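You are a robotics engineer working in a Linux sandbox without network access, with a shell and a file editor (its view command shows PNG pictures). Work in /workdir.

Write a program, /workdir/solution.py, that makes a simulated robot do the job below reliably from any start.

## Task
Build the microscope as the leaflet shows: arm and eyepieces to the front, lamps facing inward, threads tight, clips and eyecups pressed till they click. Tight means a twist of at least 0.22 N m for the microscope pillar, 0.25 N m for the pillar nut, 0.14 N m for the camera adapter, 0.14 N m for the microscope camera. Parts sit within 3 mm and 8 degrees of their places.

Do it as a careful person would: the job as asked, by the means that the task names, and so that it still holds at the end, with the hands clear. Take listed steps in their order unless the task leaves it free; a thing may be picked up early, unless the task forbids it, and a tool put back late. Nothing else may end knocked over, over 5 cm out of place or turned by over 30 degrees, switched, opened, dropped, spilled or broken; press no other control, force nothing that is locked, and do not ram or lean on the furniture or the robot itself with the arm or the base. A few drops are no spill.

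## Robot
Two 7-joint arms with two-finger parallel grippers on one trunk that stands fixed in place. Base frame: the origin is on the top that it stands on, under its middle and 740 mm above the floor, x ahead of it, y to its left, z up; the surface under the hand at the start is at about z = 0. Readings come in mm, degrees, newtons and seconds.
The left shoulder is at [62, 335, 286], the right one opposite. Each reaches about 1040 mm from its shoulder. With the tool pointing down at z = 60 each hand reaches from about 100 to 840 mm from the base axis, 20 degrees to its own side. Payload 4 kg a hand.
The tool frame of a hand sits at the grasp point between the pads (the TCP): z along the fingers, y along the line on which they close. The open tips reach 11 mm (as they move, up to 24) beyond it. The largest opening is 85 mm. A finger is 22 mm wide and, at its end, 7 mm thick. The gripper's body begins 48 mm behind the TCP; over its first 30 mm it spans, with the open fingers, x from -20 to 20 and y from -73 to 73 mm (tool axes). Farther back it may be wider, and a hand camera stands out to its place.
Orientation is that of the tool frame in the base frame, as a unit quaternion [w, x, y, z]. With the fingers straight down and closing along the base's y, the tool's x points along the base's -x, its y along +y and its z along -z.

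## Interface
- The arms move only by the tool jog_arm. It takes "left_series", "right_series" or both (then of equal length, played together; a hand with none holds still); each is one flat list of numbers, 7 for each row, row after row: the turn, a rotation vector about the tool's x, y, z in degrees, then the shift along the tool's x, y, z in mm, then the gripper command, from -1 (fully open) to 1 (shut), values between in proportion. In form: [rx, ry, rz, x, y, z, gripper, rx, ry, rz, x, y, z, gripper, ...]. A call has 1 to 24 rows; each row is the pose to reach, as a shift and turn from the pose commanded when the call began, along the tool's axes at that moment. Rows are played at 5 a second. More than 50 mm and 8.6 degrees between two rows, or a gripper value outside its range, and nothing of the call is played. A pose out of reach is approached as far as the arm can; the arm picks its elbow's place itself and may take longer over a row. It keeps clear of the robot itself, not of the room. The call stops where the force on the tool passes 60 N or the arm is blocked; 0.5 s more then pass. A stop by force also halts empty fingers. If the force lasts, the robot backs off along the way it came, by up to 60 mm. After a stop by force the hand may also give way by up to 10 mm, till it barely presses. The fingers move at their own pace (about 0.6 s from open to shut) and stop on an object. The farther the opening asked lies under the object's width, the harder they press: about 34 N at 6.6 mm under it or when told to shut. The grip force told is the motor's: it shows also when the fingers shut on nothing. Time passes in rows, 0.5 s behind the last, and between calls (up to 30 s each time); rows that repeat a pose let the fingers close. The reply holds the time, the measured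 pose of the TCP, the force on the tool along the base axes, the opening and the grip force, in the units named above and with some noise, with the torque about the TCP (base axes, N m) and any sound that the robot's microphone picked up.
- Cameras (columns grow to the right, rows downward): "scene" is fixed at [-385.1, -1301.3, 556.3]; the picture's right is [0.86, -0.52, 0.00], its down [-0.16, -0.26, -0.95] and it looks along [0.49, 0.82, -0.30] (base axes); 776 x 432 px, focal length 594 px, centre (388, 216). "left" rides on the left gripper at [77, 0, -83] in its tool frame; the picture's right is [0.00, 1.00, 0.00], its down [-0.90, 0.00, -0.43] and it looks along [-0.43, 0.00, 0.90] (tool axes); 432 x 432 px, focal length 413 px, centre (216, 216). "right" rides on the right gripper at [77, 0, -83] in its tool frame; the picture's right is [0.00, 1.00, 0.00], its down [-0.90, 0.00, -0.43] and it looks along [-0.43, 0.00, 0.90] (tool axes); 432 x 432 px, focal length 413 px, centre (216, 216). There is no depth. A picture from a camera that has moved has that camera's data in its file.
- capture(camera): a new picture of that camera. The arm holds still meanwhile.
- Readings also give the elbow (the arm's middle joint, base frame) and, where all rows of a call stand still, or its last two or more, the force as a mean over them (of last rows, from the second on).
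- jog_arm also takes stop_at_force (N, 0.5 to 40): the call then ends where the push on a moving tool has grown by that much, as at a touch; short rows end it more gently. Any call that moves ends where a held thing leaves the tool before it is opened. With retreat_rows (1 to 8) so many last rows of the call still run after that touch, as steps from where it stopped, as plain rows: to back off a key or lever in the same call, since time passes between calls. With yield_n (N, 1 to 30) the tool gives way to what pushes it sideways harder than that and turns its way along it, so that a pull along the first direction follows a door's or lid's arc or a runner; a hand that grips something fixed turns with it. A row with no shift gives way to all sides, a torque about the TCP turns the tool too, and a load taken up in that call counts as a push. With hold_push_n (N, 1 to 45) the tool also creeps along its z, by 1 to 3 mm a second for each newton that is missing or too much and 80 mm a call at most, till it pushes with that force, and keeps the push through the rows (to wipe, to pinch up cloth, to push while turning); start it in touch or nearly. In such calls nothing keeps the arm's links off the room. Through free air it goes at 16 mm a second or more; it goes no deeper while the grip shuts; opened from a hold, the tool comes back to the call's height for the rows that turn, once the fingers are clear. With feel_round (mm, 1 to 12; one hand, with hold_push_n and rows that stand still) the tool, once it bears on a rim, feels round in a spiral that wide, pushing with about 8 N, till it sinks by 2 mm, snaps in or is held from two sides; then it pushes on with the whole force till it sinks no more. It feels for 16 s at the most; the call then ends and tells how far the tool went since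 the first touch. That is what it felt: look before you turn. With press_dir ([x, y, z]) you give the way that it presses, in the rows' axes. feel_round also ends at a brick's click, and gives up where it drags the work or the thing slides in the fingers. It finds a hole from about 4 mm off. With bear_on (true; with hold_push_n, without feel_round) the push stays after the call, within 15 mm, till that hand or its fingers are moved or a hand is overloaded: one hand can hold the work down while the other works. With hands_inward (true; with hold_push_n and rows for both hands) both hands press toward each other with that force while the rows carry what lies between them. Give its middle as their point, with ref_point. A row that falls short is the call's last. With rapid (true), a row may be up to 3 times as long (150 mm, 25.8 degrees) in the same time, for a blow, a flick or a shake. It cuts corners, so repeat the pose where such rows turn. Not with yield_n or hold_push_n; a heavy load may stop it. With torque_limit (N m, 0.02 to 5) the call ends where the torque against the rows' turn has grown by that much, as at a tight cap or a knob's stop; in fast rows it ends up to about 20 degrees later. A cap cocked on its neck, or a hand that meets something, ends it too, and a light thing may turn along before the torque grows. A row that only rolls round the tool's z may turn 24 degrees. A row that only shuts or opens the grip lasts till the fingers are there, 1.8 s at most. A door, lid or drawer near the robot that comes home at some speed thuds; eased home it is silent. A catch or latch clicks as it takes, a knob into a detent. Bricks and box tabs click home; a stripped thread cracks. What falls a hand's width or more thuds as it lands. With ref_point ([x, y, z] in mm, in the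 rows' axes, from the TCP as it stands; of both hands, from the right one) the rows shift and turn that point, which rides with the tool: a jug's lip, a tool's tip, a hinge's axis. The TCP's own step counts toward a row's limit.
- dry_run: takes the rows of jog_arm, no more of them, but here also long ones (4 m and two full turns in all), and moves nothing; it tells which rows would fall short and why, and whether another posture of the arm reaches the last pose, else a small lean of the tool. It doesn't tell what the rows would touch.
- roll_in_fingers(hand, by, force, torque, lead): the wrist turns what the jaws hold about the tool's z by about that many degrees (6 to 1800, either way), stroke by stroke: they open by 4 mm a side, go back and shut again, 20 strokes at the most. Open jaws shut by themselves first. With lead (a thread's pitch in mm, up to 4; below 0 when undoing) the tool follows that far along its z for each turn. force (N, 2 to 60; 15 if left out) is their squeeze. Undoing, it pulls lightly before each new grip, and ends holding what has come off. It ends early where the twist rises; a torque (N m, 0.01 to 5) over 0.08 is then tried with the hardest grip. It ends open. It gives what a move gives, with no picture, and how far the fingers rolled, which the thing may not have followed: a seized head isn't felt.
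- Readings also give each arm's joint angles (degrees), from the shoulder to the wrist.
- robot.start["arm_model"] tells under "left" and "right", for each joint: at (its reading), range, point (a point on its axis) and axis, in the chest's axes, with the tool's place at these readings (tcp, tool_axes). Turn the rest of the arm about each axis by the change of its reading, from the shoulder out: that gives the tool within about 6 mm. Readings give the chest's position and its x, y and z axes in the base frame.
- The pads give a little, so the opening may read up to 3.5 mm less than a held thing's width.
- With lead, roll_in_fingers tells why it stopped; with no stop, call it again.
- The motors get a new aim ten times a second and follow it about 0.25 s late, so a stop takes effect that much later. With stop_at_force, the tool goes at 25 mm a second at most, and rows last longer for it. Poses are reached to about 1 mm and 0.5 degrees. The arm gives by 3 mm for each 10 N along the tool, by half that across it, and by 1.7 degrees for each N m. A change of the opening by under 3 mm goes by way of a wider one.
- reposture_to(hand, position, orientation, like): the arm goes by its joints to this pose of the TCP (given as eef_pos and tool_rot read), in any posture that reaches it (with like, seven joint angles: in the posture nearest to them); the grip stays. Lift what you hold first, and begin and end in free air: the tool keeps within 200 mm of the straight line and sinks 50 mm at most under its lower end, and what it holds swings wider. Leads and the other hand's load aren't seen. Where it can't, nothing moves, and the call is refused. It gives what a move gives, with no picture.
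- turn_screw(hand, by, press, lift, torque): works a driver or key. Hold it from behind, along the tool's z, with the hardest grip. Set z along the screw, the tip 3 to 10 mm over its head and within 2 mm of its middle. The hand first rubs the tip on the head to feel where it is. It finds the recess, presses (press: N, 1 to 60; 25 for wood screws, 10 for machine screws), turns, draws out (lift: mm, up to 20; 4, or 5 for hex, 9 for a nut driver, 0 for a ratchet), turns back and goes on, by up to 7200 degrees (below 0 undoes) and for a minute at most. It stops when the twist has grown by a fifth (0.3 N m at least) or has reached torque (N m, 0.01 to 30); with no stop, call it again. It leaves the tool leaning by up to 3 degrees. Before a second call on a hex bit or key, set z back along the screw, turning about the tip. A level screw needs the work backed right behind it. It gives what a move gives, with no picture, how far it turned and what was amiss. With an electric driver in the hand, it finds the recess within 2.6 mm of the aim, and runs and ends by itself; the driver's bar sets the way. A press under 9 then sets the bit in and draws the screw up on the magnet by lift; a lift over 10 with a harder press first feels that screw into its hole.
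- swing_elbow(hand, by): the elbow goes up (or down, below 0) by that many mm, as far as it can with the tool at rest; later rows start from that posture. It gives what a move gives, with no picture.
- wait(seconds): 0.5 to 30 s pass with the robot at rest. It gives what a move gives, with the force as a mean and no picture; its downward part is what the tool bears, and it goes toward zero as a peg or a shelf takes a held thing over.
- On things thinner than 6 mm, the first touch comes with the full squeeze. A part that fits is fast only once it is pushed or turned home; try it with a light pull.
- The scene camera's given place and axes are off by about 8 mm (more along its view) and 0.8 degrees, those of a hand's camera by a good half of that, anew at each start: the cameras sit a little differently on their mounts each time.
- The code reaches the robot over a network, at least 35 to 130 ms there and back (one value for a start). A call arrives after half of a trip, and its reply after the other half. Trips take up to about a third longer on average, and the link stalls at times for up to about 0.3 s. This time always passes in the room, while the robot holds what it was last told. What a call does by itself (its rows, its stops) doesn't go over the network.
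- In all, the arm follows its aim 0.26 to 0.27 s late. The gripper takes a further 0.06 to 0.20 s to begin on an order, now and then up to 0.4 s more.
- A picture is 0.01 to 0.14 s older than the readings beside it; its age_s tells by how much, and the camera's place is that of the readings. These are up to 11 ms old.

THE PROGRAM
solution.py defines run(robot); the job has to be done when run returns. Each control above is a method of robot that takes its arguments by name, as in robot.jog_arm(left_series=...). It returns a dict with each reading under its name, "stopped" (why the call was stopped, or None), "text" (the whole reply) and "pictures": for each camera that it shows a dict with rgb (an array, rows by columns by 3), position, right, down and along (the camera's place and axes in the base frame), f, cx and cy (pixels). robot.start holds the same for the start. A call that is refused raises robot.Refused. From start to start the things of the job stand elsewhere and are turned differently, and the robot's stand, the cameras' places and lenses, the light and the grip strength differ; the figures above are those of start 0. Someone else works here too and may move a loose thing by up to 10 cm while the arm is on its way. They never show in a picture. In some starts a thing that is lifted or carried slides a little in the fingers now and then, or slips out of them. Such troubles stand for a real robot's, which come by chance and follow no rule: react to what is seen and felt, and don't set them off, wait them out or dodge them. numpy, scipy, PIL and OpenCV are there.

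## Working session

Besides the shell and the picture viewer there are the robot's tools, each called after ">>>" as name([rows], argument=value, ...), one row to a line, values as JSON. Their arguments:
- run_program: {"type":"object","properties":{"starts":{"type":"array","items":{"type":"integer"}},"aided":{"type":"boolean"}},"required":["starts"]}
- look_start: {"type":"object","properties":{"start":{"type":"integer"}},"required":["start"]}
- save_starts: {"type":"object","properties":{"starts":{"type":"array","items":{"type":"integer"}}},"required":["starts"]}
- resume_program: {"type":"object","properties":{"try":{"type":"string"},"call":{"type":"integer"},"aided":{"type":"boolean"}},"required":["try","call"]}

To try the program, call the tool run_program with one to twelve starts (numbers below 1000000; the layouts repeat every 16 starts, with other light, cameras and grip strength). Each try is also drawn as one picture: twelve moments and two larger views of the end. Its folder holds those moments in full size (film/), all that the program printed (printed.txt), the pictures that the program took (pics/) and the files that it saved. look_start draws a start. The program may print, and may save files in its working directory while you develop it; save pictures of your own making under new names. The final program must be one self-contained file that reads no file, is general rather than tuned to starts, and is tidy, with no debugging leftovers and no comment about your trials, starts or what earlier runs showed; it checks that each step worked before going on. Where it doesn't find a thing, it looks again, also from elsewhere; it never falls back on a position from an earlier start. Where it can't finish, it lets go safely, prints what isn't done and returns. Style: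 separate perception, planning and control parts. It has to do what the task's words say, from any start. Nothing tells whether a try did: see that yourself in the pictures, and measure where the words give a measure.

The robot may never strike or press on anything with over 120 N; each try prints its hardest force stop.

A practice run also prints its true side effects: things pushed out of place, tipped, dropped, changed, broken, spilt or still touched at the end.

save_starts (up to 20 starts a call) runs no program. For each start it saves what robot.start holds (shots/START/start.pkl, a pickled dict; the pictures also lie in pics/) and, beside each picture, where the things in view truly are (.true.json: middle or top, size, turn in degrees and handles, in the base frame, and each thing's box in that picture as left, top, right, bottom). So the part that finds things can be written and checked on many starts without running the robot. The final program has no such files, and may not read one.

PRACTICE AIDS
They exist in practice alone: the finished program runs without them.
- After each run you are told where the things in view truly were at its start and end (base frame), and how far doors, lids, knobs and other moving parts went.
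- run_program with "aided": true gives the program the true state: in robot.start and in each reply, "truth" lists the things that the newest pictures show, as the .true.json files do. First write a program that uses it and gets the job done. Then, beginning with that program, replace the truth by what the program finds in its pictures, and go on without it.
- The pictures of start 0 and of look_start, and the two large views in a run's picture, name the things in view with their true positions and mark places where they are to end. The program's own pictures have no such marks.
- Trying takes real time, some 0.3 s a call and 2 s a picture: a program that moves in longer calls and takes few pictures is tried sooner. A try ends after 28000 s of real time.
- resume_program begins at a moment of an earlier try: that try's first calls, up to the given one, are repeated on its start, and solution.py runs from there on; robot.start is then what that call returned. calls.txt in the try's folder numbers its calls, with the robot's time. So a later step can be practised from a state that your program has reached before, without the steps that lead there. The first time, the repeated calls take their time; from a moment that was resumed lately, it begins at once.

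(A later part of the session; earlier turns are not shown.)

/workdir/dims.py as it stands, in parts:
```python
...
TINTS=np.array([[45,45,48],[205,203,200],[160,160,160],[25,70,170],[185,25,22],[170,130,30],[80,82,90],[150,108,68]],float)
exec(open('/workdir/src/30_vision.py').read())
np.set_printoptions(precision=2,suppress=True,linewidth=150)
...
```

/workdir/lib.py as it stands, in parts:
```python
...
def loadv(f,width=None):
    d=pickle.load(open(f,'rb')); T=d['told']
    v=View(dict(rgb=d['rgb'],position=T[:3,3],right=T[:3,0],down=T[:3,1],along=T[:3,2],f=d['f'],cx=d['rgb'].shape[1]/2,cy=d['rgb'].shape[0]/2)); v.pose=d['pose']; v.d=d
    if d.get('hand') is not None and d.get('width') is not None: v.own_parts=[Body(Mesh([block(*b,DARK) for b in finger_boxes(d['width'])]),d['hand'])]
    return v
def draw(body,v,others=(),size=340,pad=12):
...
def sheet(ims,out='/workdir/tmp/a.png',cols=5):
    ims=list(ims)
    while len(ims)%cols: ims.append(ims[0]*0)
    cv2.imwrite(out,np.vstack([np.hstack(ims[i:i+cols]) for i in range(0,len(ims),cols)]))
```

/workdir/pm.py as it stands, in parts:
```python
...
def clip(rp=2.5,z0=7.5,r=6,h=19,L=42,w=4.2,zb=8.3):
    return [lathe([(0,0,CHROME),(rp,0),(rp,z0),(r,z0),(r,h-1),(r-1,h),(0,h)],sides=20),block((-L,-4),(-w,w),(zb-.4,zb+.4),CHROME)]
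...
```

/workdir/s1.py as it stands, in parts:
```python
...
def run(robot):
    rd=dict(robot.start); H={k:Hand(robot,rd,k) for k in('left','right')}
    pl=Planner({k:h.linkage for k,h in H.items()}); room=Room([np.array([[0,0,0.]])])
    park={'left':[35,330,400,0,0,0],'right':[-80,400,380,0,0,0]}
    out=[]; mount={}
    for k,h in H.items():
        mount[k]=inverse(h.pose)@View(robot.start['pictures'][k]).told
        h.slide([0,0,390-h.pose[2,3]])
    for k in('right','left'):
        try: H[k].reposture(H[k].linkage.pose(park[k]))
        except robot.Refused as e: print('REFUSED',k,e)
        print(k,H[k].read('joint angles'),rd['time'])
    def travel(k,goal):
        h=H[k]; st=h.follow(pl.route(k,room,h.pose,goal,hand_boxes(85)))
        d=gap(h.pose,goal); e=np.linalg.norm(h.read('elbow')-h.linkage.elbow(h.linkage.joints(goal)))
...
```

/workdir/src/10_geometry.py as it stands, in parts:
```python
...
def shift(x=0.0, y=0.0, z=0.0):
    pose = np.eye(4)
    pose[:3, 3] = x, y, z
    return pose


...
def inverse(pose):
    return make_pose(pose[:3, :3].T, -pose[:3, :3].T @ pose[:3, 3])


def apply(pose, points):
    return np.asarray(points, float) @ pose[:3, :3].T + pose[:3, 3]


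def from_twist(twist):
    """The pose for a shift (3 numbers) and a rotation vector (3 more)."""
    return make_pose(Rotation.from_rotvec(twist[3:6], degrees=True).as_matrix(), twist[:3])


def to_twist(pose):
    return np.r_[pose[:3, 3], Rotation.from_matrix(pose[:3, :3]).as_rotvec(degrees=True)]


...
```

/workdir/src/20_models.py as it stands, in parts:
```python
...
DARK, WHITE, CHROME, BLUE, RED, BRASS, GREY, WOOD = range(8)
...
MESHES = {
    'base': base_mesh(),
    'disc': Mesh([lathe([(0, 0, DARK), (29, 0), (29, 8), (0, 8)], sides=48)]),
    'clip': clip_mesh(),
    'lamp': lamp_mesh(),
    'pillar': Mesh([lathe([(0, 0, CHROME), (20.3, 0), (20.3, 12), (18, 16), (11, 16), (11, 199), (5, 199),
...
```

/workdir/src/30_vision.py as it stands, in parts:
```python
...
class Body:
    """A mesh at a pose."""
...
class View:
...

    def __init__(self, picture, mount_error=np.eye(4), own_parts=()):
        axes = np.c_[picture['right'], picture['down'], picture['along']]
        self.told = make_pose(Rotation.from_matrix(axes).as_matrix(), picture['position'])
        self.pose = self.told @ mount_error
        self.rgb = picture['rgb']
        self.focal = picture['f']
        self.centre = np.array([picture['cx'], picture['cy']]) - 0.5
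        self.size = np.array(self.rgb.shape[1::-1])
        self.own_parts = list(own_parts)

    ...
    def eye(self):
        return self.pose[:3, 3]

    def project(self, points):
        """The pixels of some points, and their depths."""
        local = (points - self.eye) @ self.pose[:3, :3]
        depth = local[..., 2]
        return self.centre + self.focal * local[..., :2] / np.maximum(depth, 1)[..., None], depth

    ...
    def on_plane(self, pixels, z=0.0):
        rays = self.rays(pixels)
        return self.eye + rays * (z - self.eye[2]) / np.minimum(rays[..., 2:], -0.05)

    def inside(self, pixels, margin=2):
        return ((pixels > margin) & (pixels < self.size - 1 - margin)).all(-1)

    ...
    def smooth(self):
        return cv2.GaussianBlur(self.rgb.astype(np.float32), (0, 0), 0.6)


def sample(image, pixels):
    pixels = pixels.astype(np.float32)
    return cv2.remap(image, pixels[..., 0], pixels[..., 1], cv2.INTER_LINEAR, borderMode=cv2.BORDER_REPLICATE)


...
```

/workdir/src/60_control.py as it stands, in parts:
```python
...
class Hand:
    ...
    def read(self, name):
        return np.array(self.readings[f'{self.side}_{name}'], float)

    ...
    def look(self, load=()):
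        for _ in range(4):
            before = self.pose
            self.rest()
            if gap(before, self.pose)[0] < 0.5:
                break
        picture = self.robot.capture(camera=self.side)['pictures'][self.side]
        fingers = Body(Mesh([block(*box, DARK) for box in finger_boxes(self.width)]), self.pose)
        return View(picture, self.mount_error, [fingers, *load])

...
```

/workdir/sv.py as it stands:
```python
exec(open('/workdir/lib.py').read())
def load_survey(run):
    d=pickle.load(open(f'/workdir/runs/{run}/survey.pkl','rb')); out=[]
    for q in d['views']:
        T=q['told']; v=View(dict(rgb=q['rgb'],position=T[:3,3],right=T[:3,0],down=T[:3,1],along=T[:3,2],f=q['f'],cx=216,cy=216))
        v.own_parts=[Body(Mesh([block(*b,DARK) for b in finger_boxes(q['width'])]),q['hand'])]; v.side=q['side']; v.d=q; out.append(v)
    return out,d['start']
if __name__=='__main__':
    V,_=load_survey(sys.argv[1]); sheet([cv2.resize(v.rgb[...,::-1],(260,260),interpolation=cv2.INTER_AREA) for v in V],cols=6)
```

View /workdir/tmp/a.png

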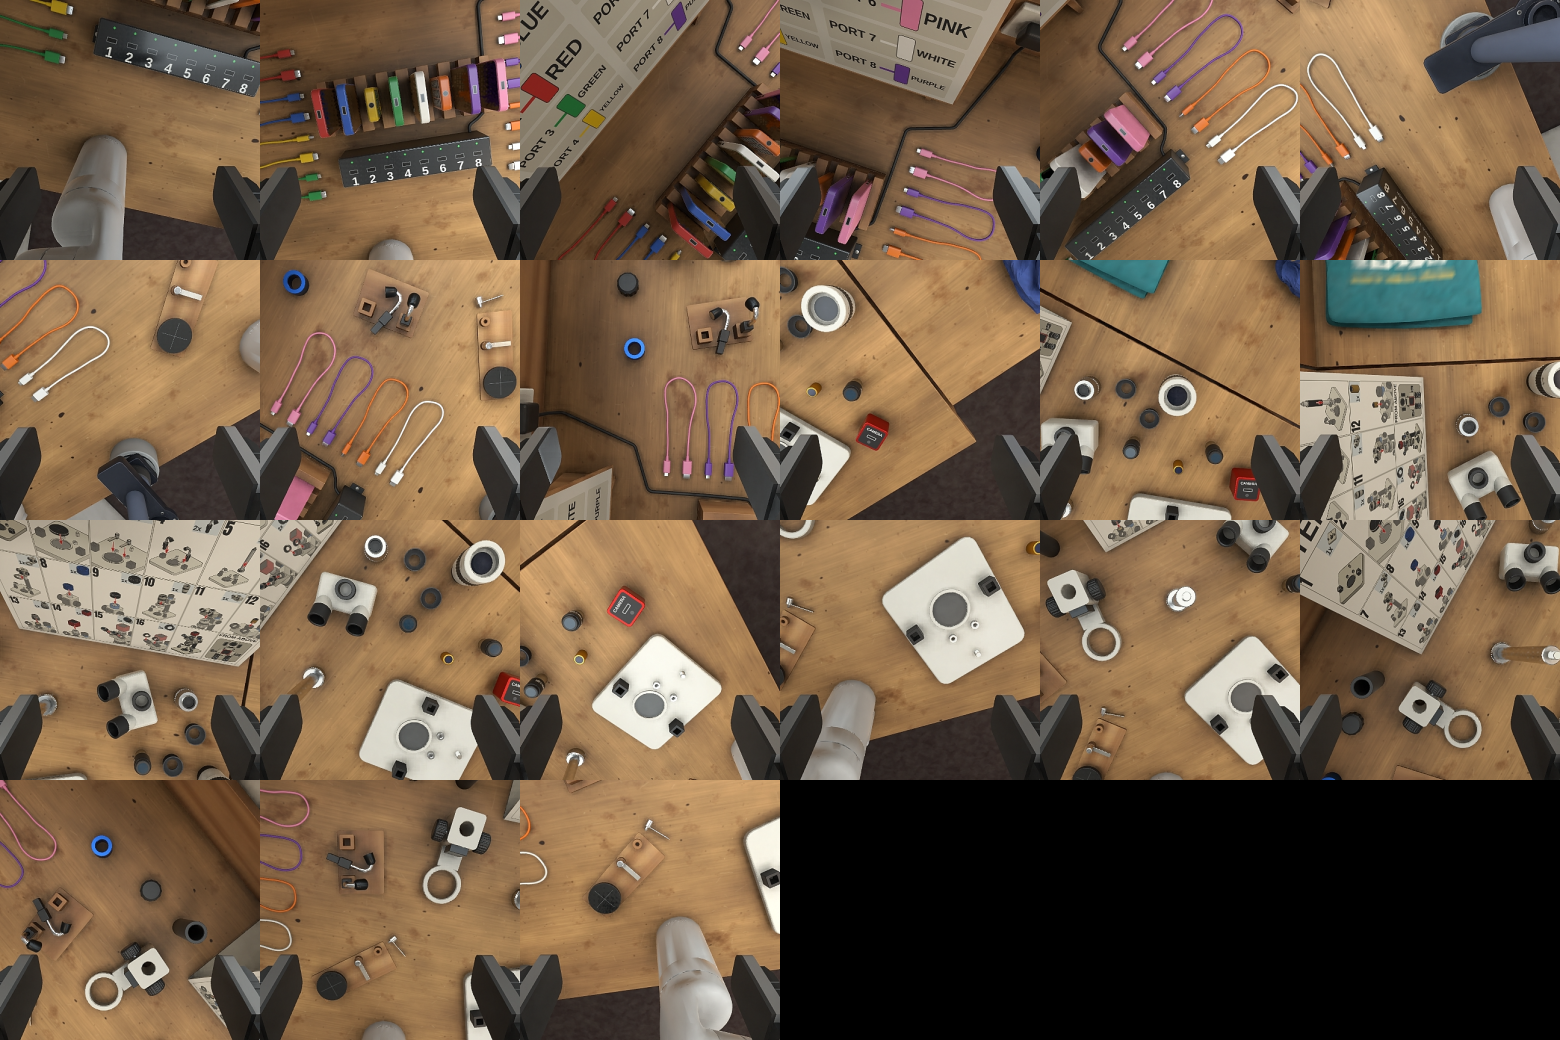

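```bash
cd /workdir && cat runs/027_start29/pics/000_left.json; echo; python3 - <<'E'
exec(open('/workdir/sv.py').read().split("if __name__")[0])
V,s=load_survey('027_start29'); print(s['left_tool_rot'],s['pictures']['left']['right'],s['pictures']['left']['position'])
np.set_printoptions(precision=3)
for side in('left','right'):
    M=[inverse(v.d['hand'])@v.told for v in V if v.side==side]
    print(np.array([to_twist(inverse(M[0])@m) for m in M]).std(0),M[0][:3,3])
for r in('027_start16','027_start21','027_start25','027_start29'):
    V,s=load_survey(r)
    for side in('left','right'):
        px=np.vstack([v.rgb[::4,::4].reshape(-1,3) for v in V if v.side==side]).astype(float)
        w=px[(px[:,0]>1.3*px[:,2])&(px[:,0]>1.1*px[:,1])&(px[:,1]>1.1*px[:,2])]
        L=np.log(w+8); print(r,side,np.median(w,0),np.percentile(L[:,0]-L[:,2],[2,16,50,84,98]),np.percentile(L[:,1]-(L[:,0]+L[:,2])/2,[2,16,50,84,98]),np.percentile(L.mean(1),[2,16,50,84,98]))
E
```

```text
{"position": [299.4, -8.1, 429.6], "right": [-0.0007, 1.0, -0.0004], "down": [0.9022, 0.0008, 0.4313], "along": [0.4313, 0.0, -0.9022], "f": 413.3, "cx": 216.0, "cy": 216.0, "age_s": 0.051}
[0.0, 0.0, 1.0, 0.0] [-0.  1. -0.] [299.4  -8.1 429.6]
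[0.189 0.173 0.186 0.053 0.047 0.04 ] [ 76.922  -0.181 -83.963]
[0.315 0.189 0.16  0.037 0.064 0.055] [ 76.224  -0.03  -83.18 ]
027_start16 left [164. 124.  88.] [0.354 0.533 0.592 0.639 0.815] [-0.023  0.007  0.028  0.048  0.058] [4.01  4.57  4.863 5.003 5.196]
027_start16 right [176. 129.  86.] [0.256 0.605 0.668 0.711 0.965] [-0.301  0.013  0.045  0.057  0.066] [3.876 4.487 4.892 5.014 5.107]
027_start21 left [162. 119.  85.] [0.325 0.552 0.612 0.673 0.884] [-0.04  -0.004  0.02   0.04   0.052] [3.875 4.453 4.839 5.011 5.132]
027_start21 right [159. 124.  89.] [0.379 0.502 0.546 0.582 0.752] [-0.009  0.019  0.038  0.051  0.06 ] [3.954 4.62  4.858 4.991 5.126]
027_start25 left [153. 119.  86.] [0.376 0.494 0.543 0.598 0.799] [-0.017  0.013  0.034  0.051  0.063] [4.029 4.544 4.824 4.967 5.068]
027_start25 right [169. 136.  97.] [0.4   0.48  0.523 0.561 0.758] [0.007 0.034 0.051 0.062 0.071] [3.982 4.709 4.932 5.038 5.132]
027_start29 left [135. 102.  70.] [0.342 0.532 0.6   0.683 1.084] [-0.023  0.021  0.048  0.066  0.088] [3.369 4.202 4.674 4.938 5.078]
027_start29 right [152. 115.  77.] [0.247 0.576 0.625 0.667 0.851] [-0.026  0.032  0.056  0.072  0.083] [3.684 4.435 4.776 4.924 5.036]
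```

```bash
cd /workdir && cat > crop.py <<'E'
exec(open('/workdir/sv.py').read().split("if __name__")[0])
def crops(V,p,r=70,n=4,size=300):
    p=np.array(p,float); out=[]
    for v in sorted(V,key=lambda v:np.linalg.norm(v.project(p)[0]-[216,190]))[:n]:
        c,d=v.project(p); k=size/2/(r*v.focal/d)
        out.append(cv2.warpAffine(v.rgb[...,::-1].copy(),np.array([[k,0,size/2-k*c[0]],[0,k,size/2-k*c[1]]]),(size,size),flags=cv2.INTER_CUBIC))
    return out
if __name__=='__main__':
    ims=[]
    for r,p in (('027_start16',(400,210,10)),('027_start25',(430,110,10)),('027_start29',(400,-210,10)),('027_start21',(176,-125,10)),('027_start29',(245,-290,10)),('027_start25',(245,20,10))):
        ims+=crops(load_survey(r)[0],p,n=3,size=260,r=75)
    sheet(ims,cols=6)
E
python3 crop.py
```

```text
(no output)
```

View /workdir/tmp/a.png

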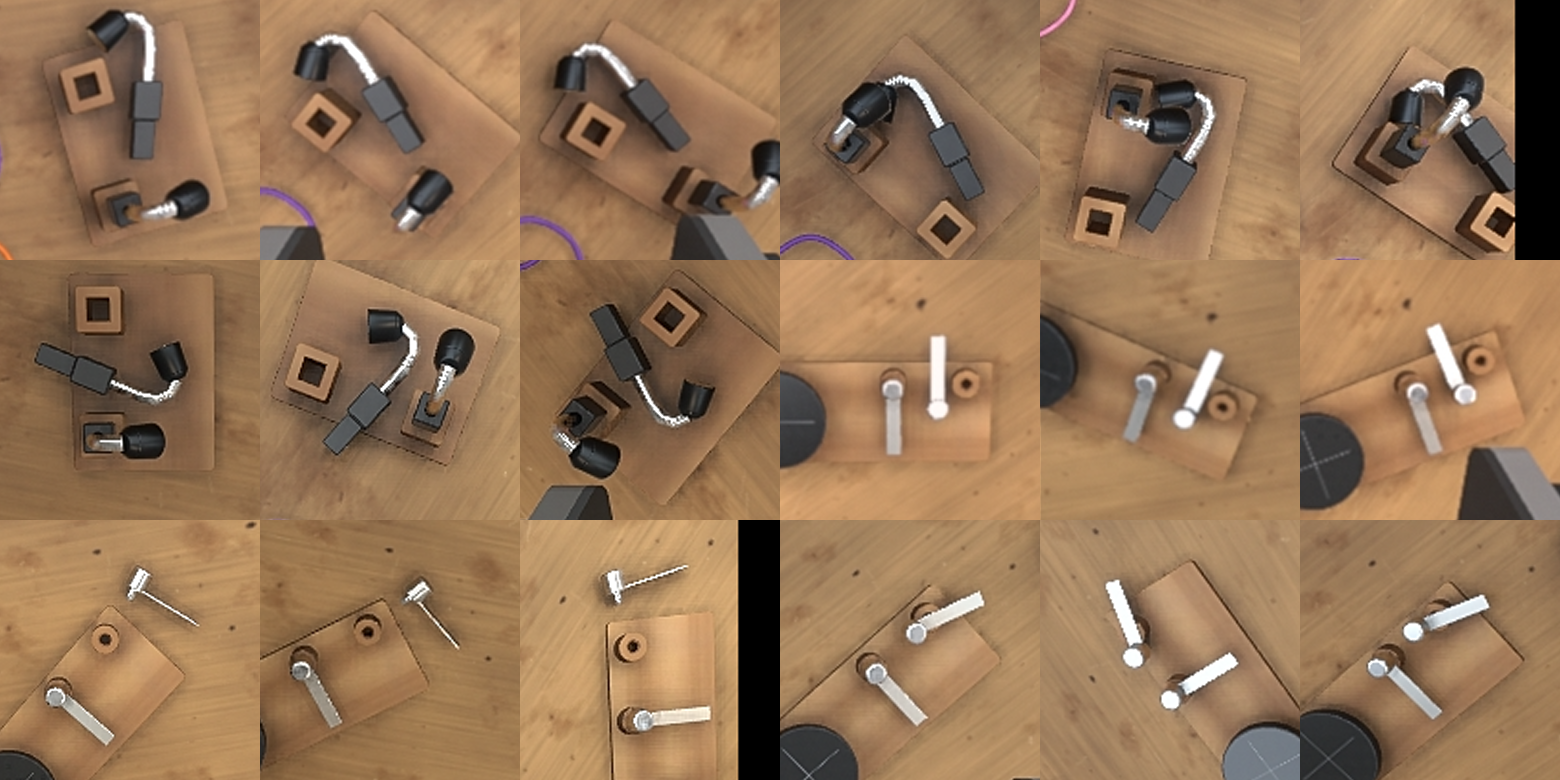

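```bash
cd /workdir && python3 - <<'E'
s=open('src/30_vision.py').read()
s=s.replace('''    def __init__(self, picture, mount_error=np.eye(4), own_parts=()):
''','''    def __init__(self, picture, camera, mount_error=np.eye(4), own_parts=()):
''').replace('''        self.rgb = picture['rgb']
''','''        self.camera, self.rgb = camera, picture['rgb']
''')
s=s.replace('''        return cv2.GaussianBlur(self.rgb.astype(np.float32), (0, 0), 0.6)
''','''        return blur(self.rgb, 0.6)

    def silhouette(self, bodies, margin=0):
        """The pixels that some bodies cover."""
        mask = np.zeros(self.rgb.shape[:2], np.uint8)
        for body in bodies:
            corners, depths = self.project(apply(body.pose, body.mesh.quads))
            for quad in np.rint(corners[depths.min(1) > 5]).astype(np.int32):
                cv2.fillConvexPoly(mask, quad, 1)
        return cv2.dilate(mask, np.ones((2 * margin + 1,) * 2, np.uint8)) > 0

    @cached_property
    def hues(self):
        """The brightness, warmth and greenness of each pixel, measured against the desk's wood."""
        red, green, blue = np.log(self.smooth + 8).transpose(2, 0, 1)
        level, warmth, greenness = (red + green + blue) / 3, red - blue, green - (red + blue) / 2
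        wooden = (warmth > 0.33) & (warmth < 0.9) & (np.abs(greenness - 0.04) < 0.08)
        weight = wooden + np.float32(1e-4)
        usual = [np.median(plane[wooden]) if wooden.sum() > 500 else default
                 for plane, default in ((warmth, 0.6), (greenness, 0.04))]
        return level - blur(level * weight, 25) / blur(weight, 25), warmth - usual[0], greenness - usual[1]

    @cached_property
    def likeness(self):
        """How much each pixel looks like each material, from 0 to 1."""
        level, warmth, greenness = self.hues
        neutral = band(warmth, -1.1, -0.3, 0.12) * band(greenness, -0.16, 0.08, 0.05)
        planes = {DARK: neutral * band(level, -9, -0.1, 0.2), WHITE: neutral * band(level, -0.15, 9, 0.2),
                  CHROME: neutral * band(level, -0.7, 9, 0.3), GREY: neutral * band(level, -9, 0.25, 0.2),
                  BLUE: band(warmth, -9, -1.3, 0.2), RED: band(greenness, -9, -0.35, 0.1) * band(warmth, 0.3, 9, 0.2),
                  BRASS: band(warmth, 0.3, 9, 0.2) * band(greenness, 0.12, 9, 0.06),
                  WOOD: band(warmth, -0.2, 0.6, 0.1) * band(greenness, -0.11, 0.08, 0.04)}
        return np.dstack([planes[material] for material in sorted(planes)])


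def blur(image, sigma):
    return cv2.GaussianBlur(image.astype(np.float32), (0, 0), sigma)


def band(values, low, high, softness):
    """1 well between the bounds, 0 well outside."""
    return np.clip(0.5 + np.minimum(values - low, high - values) / (2 * softness), 0, 1)
''')
open('src/30_vision.py','w').write(s)
E
cat > src/34_calibration.py <<'E'


class DeskPicture:
    """The grain of the bare desk in a view, and spots on it that are easy to find again."""

    HALF = 11

    def __init__(self, view):
        self.view = view
        scale = view.focal / np.linalg.norm(view.on_plane(view.centre) - view.eye)
        grey = np.log(view.rgb.sum(2, dtype=np.float32) + 10)
        self.grain = blur(grey, scale) - blur(grey, 4 * scale)
        wood = (blur(view.likeness[..., WOOD], 2 * scale) > 0.6).astype(np.uint8)
        wood[[0, -1]], wood[:, [0, -1]] = 0, 0
        self.bare = (cv2.distanceTransform(wood, cv2.DIST_L2, 3) > 1.4 * self.HALF * scale).astype(np.uint8)
        spots = cv2.goodFeaturesToTrack(self.grain, 90, 0.002, 14 * scale, mask=self.bare, blockSize=int(7 * scale) | 1)
        self.spots = np.zeros((0, 2)) if spots is None else spots[:, 0].astype(float)

    def patches(self, places, half):
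        """Squares of the desk, seen from straight above with a pixel for each mm."""
        steps = np.arange(-half, half + 1)
        square = np.stack([*np.meshgrid(steps, steps), np.zeros((len(steps),) * 2)], -1).reshape(-1, 3)
        return sample(self.grain, self.view.project(places[:, None] + square)[0]).reshape(-1, len(steps), len(steps))

    def matches(self, other, reach):
        """Pixels of this view and of another one that show the same spots."""
        places = self.view.on_plane(self.spots)
        pixels = other.view.project(places)[0]
        seen = other.view.inside(pixels)
        seen[seen] = other.bare[tuple(pixels[seen].astype(int).T[::-1])]
        chosen, pairs = np.flatnonzero(seen)[:25], []
        if len(chosen) < 3:
            return None
        for i, patch, area in zip(chosen, self.patches(places[chosen], self.HALF),
                                  other.patches(places[chosen], self.HALF + reach)):
            offset = correlation_peak(cv2.matchTemplate(area, patch, cv2.TM_CCOEFF_NORMED))
            if offset is not None:
                pairs.append([self.spots[i], other.view.project(places[i] + [*offset, 0])[0]])
        return np.array(pairs) if len(pairs) >= 3 else None


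def correlation_peak(scores):
    """How far the peak lies from the middle, or None if there is no clear one."""
    _, best, _, (u, v) = cv2.minMaxLoc(scores)
    if best < 0.72 or not (0 < u < len(scores) - 1 and 0 < v < len(scores) - 1):
        return None
    near = scores[v - 1:v + 2, u - 1:u + 2].astype(float)
    cross = (near[0, 0] + near[2, 2] - near[0, 2] - near[2, 0]) / 4
    bend = np.array([[near[1] @ [1, -2, 1], cross], [cross, near[:, 1] @ [1, -2, 1]]])
    if np.linalg.eigvalsh(bend)[1] > -0.015:
        return None
    slope = np.array([near[1, 2] - near[1, 0], near[2, 1] - near[0, 1]]) / 2
    return np.array([u, v]) - len(scores) // 2 - np.linalg.solve(bend, slope)


def calibrate(views, errors, reaches=(14, 4)):
    """Finds how the cameras sit on their mounts, so that overlapping views agree on the desk's grain.
    Each view may also be a little off on its own.  Corrects the views and returns the mounts' errors."""
    cameras = sorted(errors)
    first = 6 * len(cameras)
    state = np.concatenate([*(to_twist(errors[camera]) for camera in cameras), np.zeros(2 * len(views))])
    prior = np.r_[np.tile([6, 6, 9, 0.6, 0.6, 0.6], len(cameras)), np.full(2 * len(views), 0.3)] ** -2.0
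    columns = [np.r_[6 * cameras.index(view.camera) + np.arange(6), first + 2 * i + np.arange(2)]
               for i, view in enumerate(views)]

    def locate(i, pixels, values):
        views[i].pose = shift(*values[6:]) @ views[i].told @ from_twist(values[:6])
        return views[i].on_plane(pixels)[:, :2].ravel()

    def linearise(i, pixels):
        moved = [locate(i, pixels, state[columns[i]] + step) for step in np.eye(8) * 0.01]
        places = locate(i, pixels, state[columns[i]])
        jacobian = np.zeros((len(places), len(state)))
        jacobian[:, columns[i]] = (np.array(moved) - places).T / 0.01
        return np.c_[jacobian, places]

    desks = [DeskPicture(view) for view in views]
    for reach in reaches:
        pairs = [(i, j, desks[i].matches(desks[j], reach)) for i, j in itertools.combinations(range(len(views)), 2)]
        rows = [linearise(i, found[:, 0]) - linearise(j, found[:, 1]) for i, j, found in pairs if found is not None]
        if not rows:
            break
        jacobian, misses = np.vstack(rows)[:, :-1], np.vstack(rows)[:, -1]
        step = np.zeros(len(state))
        for tolerance in np.geomspace(reach / 3, 0.25, 8):
            distances = np.linalg.norm((misses + jacobian @ step).reshape(-1, 2), axis=1).repeat(2)
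            weighted = jacobian.T / (tolerance ** 2 + distances ** 2)
            step = -np.linalg.solve(weighted @ jacobian + np.diag(prior), weighted @ misses + prior * state)
        state += step
        for i, view in enumerate(views):
            locate(i, view.centre[None], state[columns[i]])
        print(len(misses)//2, state[:first], np.median(distances), state[first:].std())  # DEBUG
    return {camera: from_twist(state[6 * i:6 * i + 6]) for i, camera in enumerate(cameras)}
E
sed -i 's/f=q\[.f.\],cx=216,cy=216))/f=q["f"],cx=216,cy=216),q["side"])/' sv.py
sed -i "s/cy=d\['rgb'\].shape\[0\]\/2)); v.pose/cy=d['rgb'].shape[0]\/2),d.get('side')); v.pose/" lib.py
sed -i 's/return View(picture, self.mount_error/return View(picture, self.side, self.mount_error/' src/60_control.py
sed -i "s/View(robot.start\['pictures'\]\[k\]).told/View(robot.start['pictures'][k],k).told/" s1.py
cat > t2.py <<'E'
exec(open('/workdir/sv.py').read().split("if __name__")[0])
for r in sys.argv[1:]:
    V,s=load_survey(r); t=time.time(); calibrate(V,{'left':np.eye(4),'right':np.eye(4)},(14,4,3)); print(time.time()-t)
E
python3 t2.py 027_start16 027_start21 027_start25 027_start29
```

```text
990 [ 0.29  2.84  0.6   0.08 -0.11 -0.28  5.23  1.3   0.84  0.33  0.55  0.22] 0.1287057349321919 0.18894742399680045
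1062 [ 0.34  2.87  0.65  0.08 -0.11 -0.27  5.2   1.26  0.9   0.32  0.55  0.21] 0.12863469484340334 0.19665208141918866
1058 [ 0.35  2.87  0.65  0.08 -0.11 -0.27  5.2   1.26  0.9   0.32  0.55  0.21] 0.12773607718819902 0.19702833139980278
8.051740646362305
1118 [-1.28 -0.86 -4.19  0.23  0.13  0.65  2.47  3.81 -3.9   0.55  0.12  0.51] 0.16463025432590217 0.15075916842169357
1140 [-1.3  -0.92 -4.23  0.22  0.13  0.65  2.47  3.8  -3.89  0.54  0.12  0.5 ] 0.15558776229128893 0.15031573620581537
1124 [-1.3  -0.91 -4.23  0.22  0.13  0.65  2.48  3.8  -3.9   0.54  0.12  0.5 ] 0.15330049977340657 0.15051390176230003
7.0590620040893555
1181 [ 0.22  1.01  5.23  0.27 -0.08 -0.45  0.05 -3.09  3.54  0.12 -0.22  0.04] 0.11645223138504024 0.18714210911033585
1157 [ 0.23  1.    5.24  0.27 -0.08 -0.46  0.04 -3.11  3.55  0.11 -0.22  0.04] 0.11041724058340631 0.18481926888612957
1151 [ 0.23  1.    5.23  0.27 -0.08 -0.46  0.04 -3.11  3.55  0.11 -0.22  0.04] 0.109795486238529 0.1847327188852735
7.643134832382202
1261 [ 3.38  3.34 -1.87  0.03 -0.7   0.39 -0.38 -1.06 -4.77 -0.16  0.76 -0.27] 0.14670550493336187 0.17557596389150942
1313 [ 3.43  3.4  -1.84  0.04 -0.71  0.39 -0.38 -1.05 -4.71 -0.15  0.75 -0.27] 0.13636037911510265 0.1794291224406196
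1291 [ 3.43  3.4  -1.84  0.04 -0.71  0.39 -0.38 -1.05 -4.71 -0.15  0.75 -0.27] 0.13381317800991047 0.17934210211659454
6.958424091339111
```

```bash
cd /workdir && ls runs/009_start2/*.png | xargs -n1 basename | tr '\n' ' '; ls runs/01[0-9]_start2/v_*nut*.png; python3 - <<'E'
exec(open('/workdir/lib.py').read())
import glob
ims=[]
for f in [sorted(glob.glob('runs/*/v_pillar_nut_pre.pkl'))[-1],sorted(glob.glob('runs/*/v_pillar_nut_held.pkl'))[-1],'runs/026_start2/v_first_eyecup_pre.pkl','runs/026_start2/v_first_eyecup_held.pkl','runs/026_start2/v_first_eyepiece_pre.pkl','runs/026_start2/v_first_eyepiece_held.pkl',sorted(glob.glob('runs/*/v_camera_adapter_pre.pkl'))[-1],sorted(glob.glob('runs/*/v_pillar_pre.pkl'))[-1]]:
    v=loadv(f); ims.append(draw(Body(MESHES[v.d['kind']],v.d['fit']),v,size=380))
sheet(ims,cols=4)
E
```

```text
adapter_0.png adapter_held.png adapter_u.png arm_0.png arm_1.png arm_held.png arm_u.png camera_0.png camera_held.png camera_u.png clip_0.png clip_1.png clip_held.png clip_u.png collar_0.png collar_held.png collar_u.png cup_0.png cup_held.png cup_u.png disc_0.png disc_held.png disc_u.png eyep_0.png eyep_held.png eyep_u.png film.png head_0.png head_1.png head_held.png head_u.png lamp_0.png lamp_1.png lamp_held.png lamp_u.png nut_0.png nut_held.png nut_u.png pillar_0.png pillar_held.png pillar_u.png sleeve_0.png sleeve_held.png sleeve_u.png zoom_0.png zoom_held.png zoom_u.png runs/016_start2/v_pillar_nut_held.png
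runs/016_start2/v_pillar_nut_hover.png
runs/016_start2/v_pillar_nut_pre.png
runs/017_start2/v_pillar_nut_after.png
```

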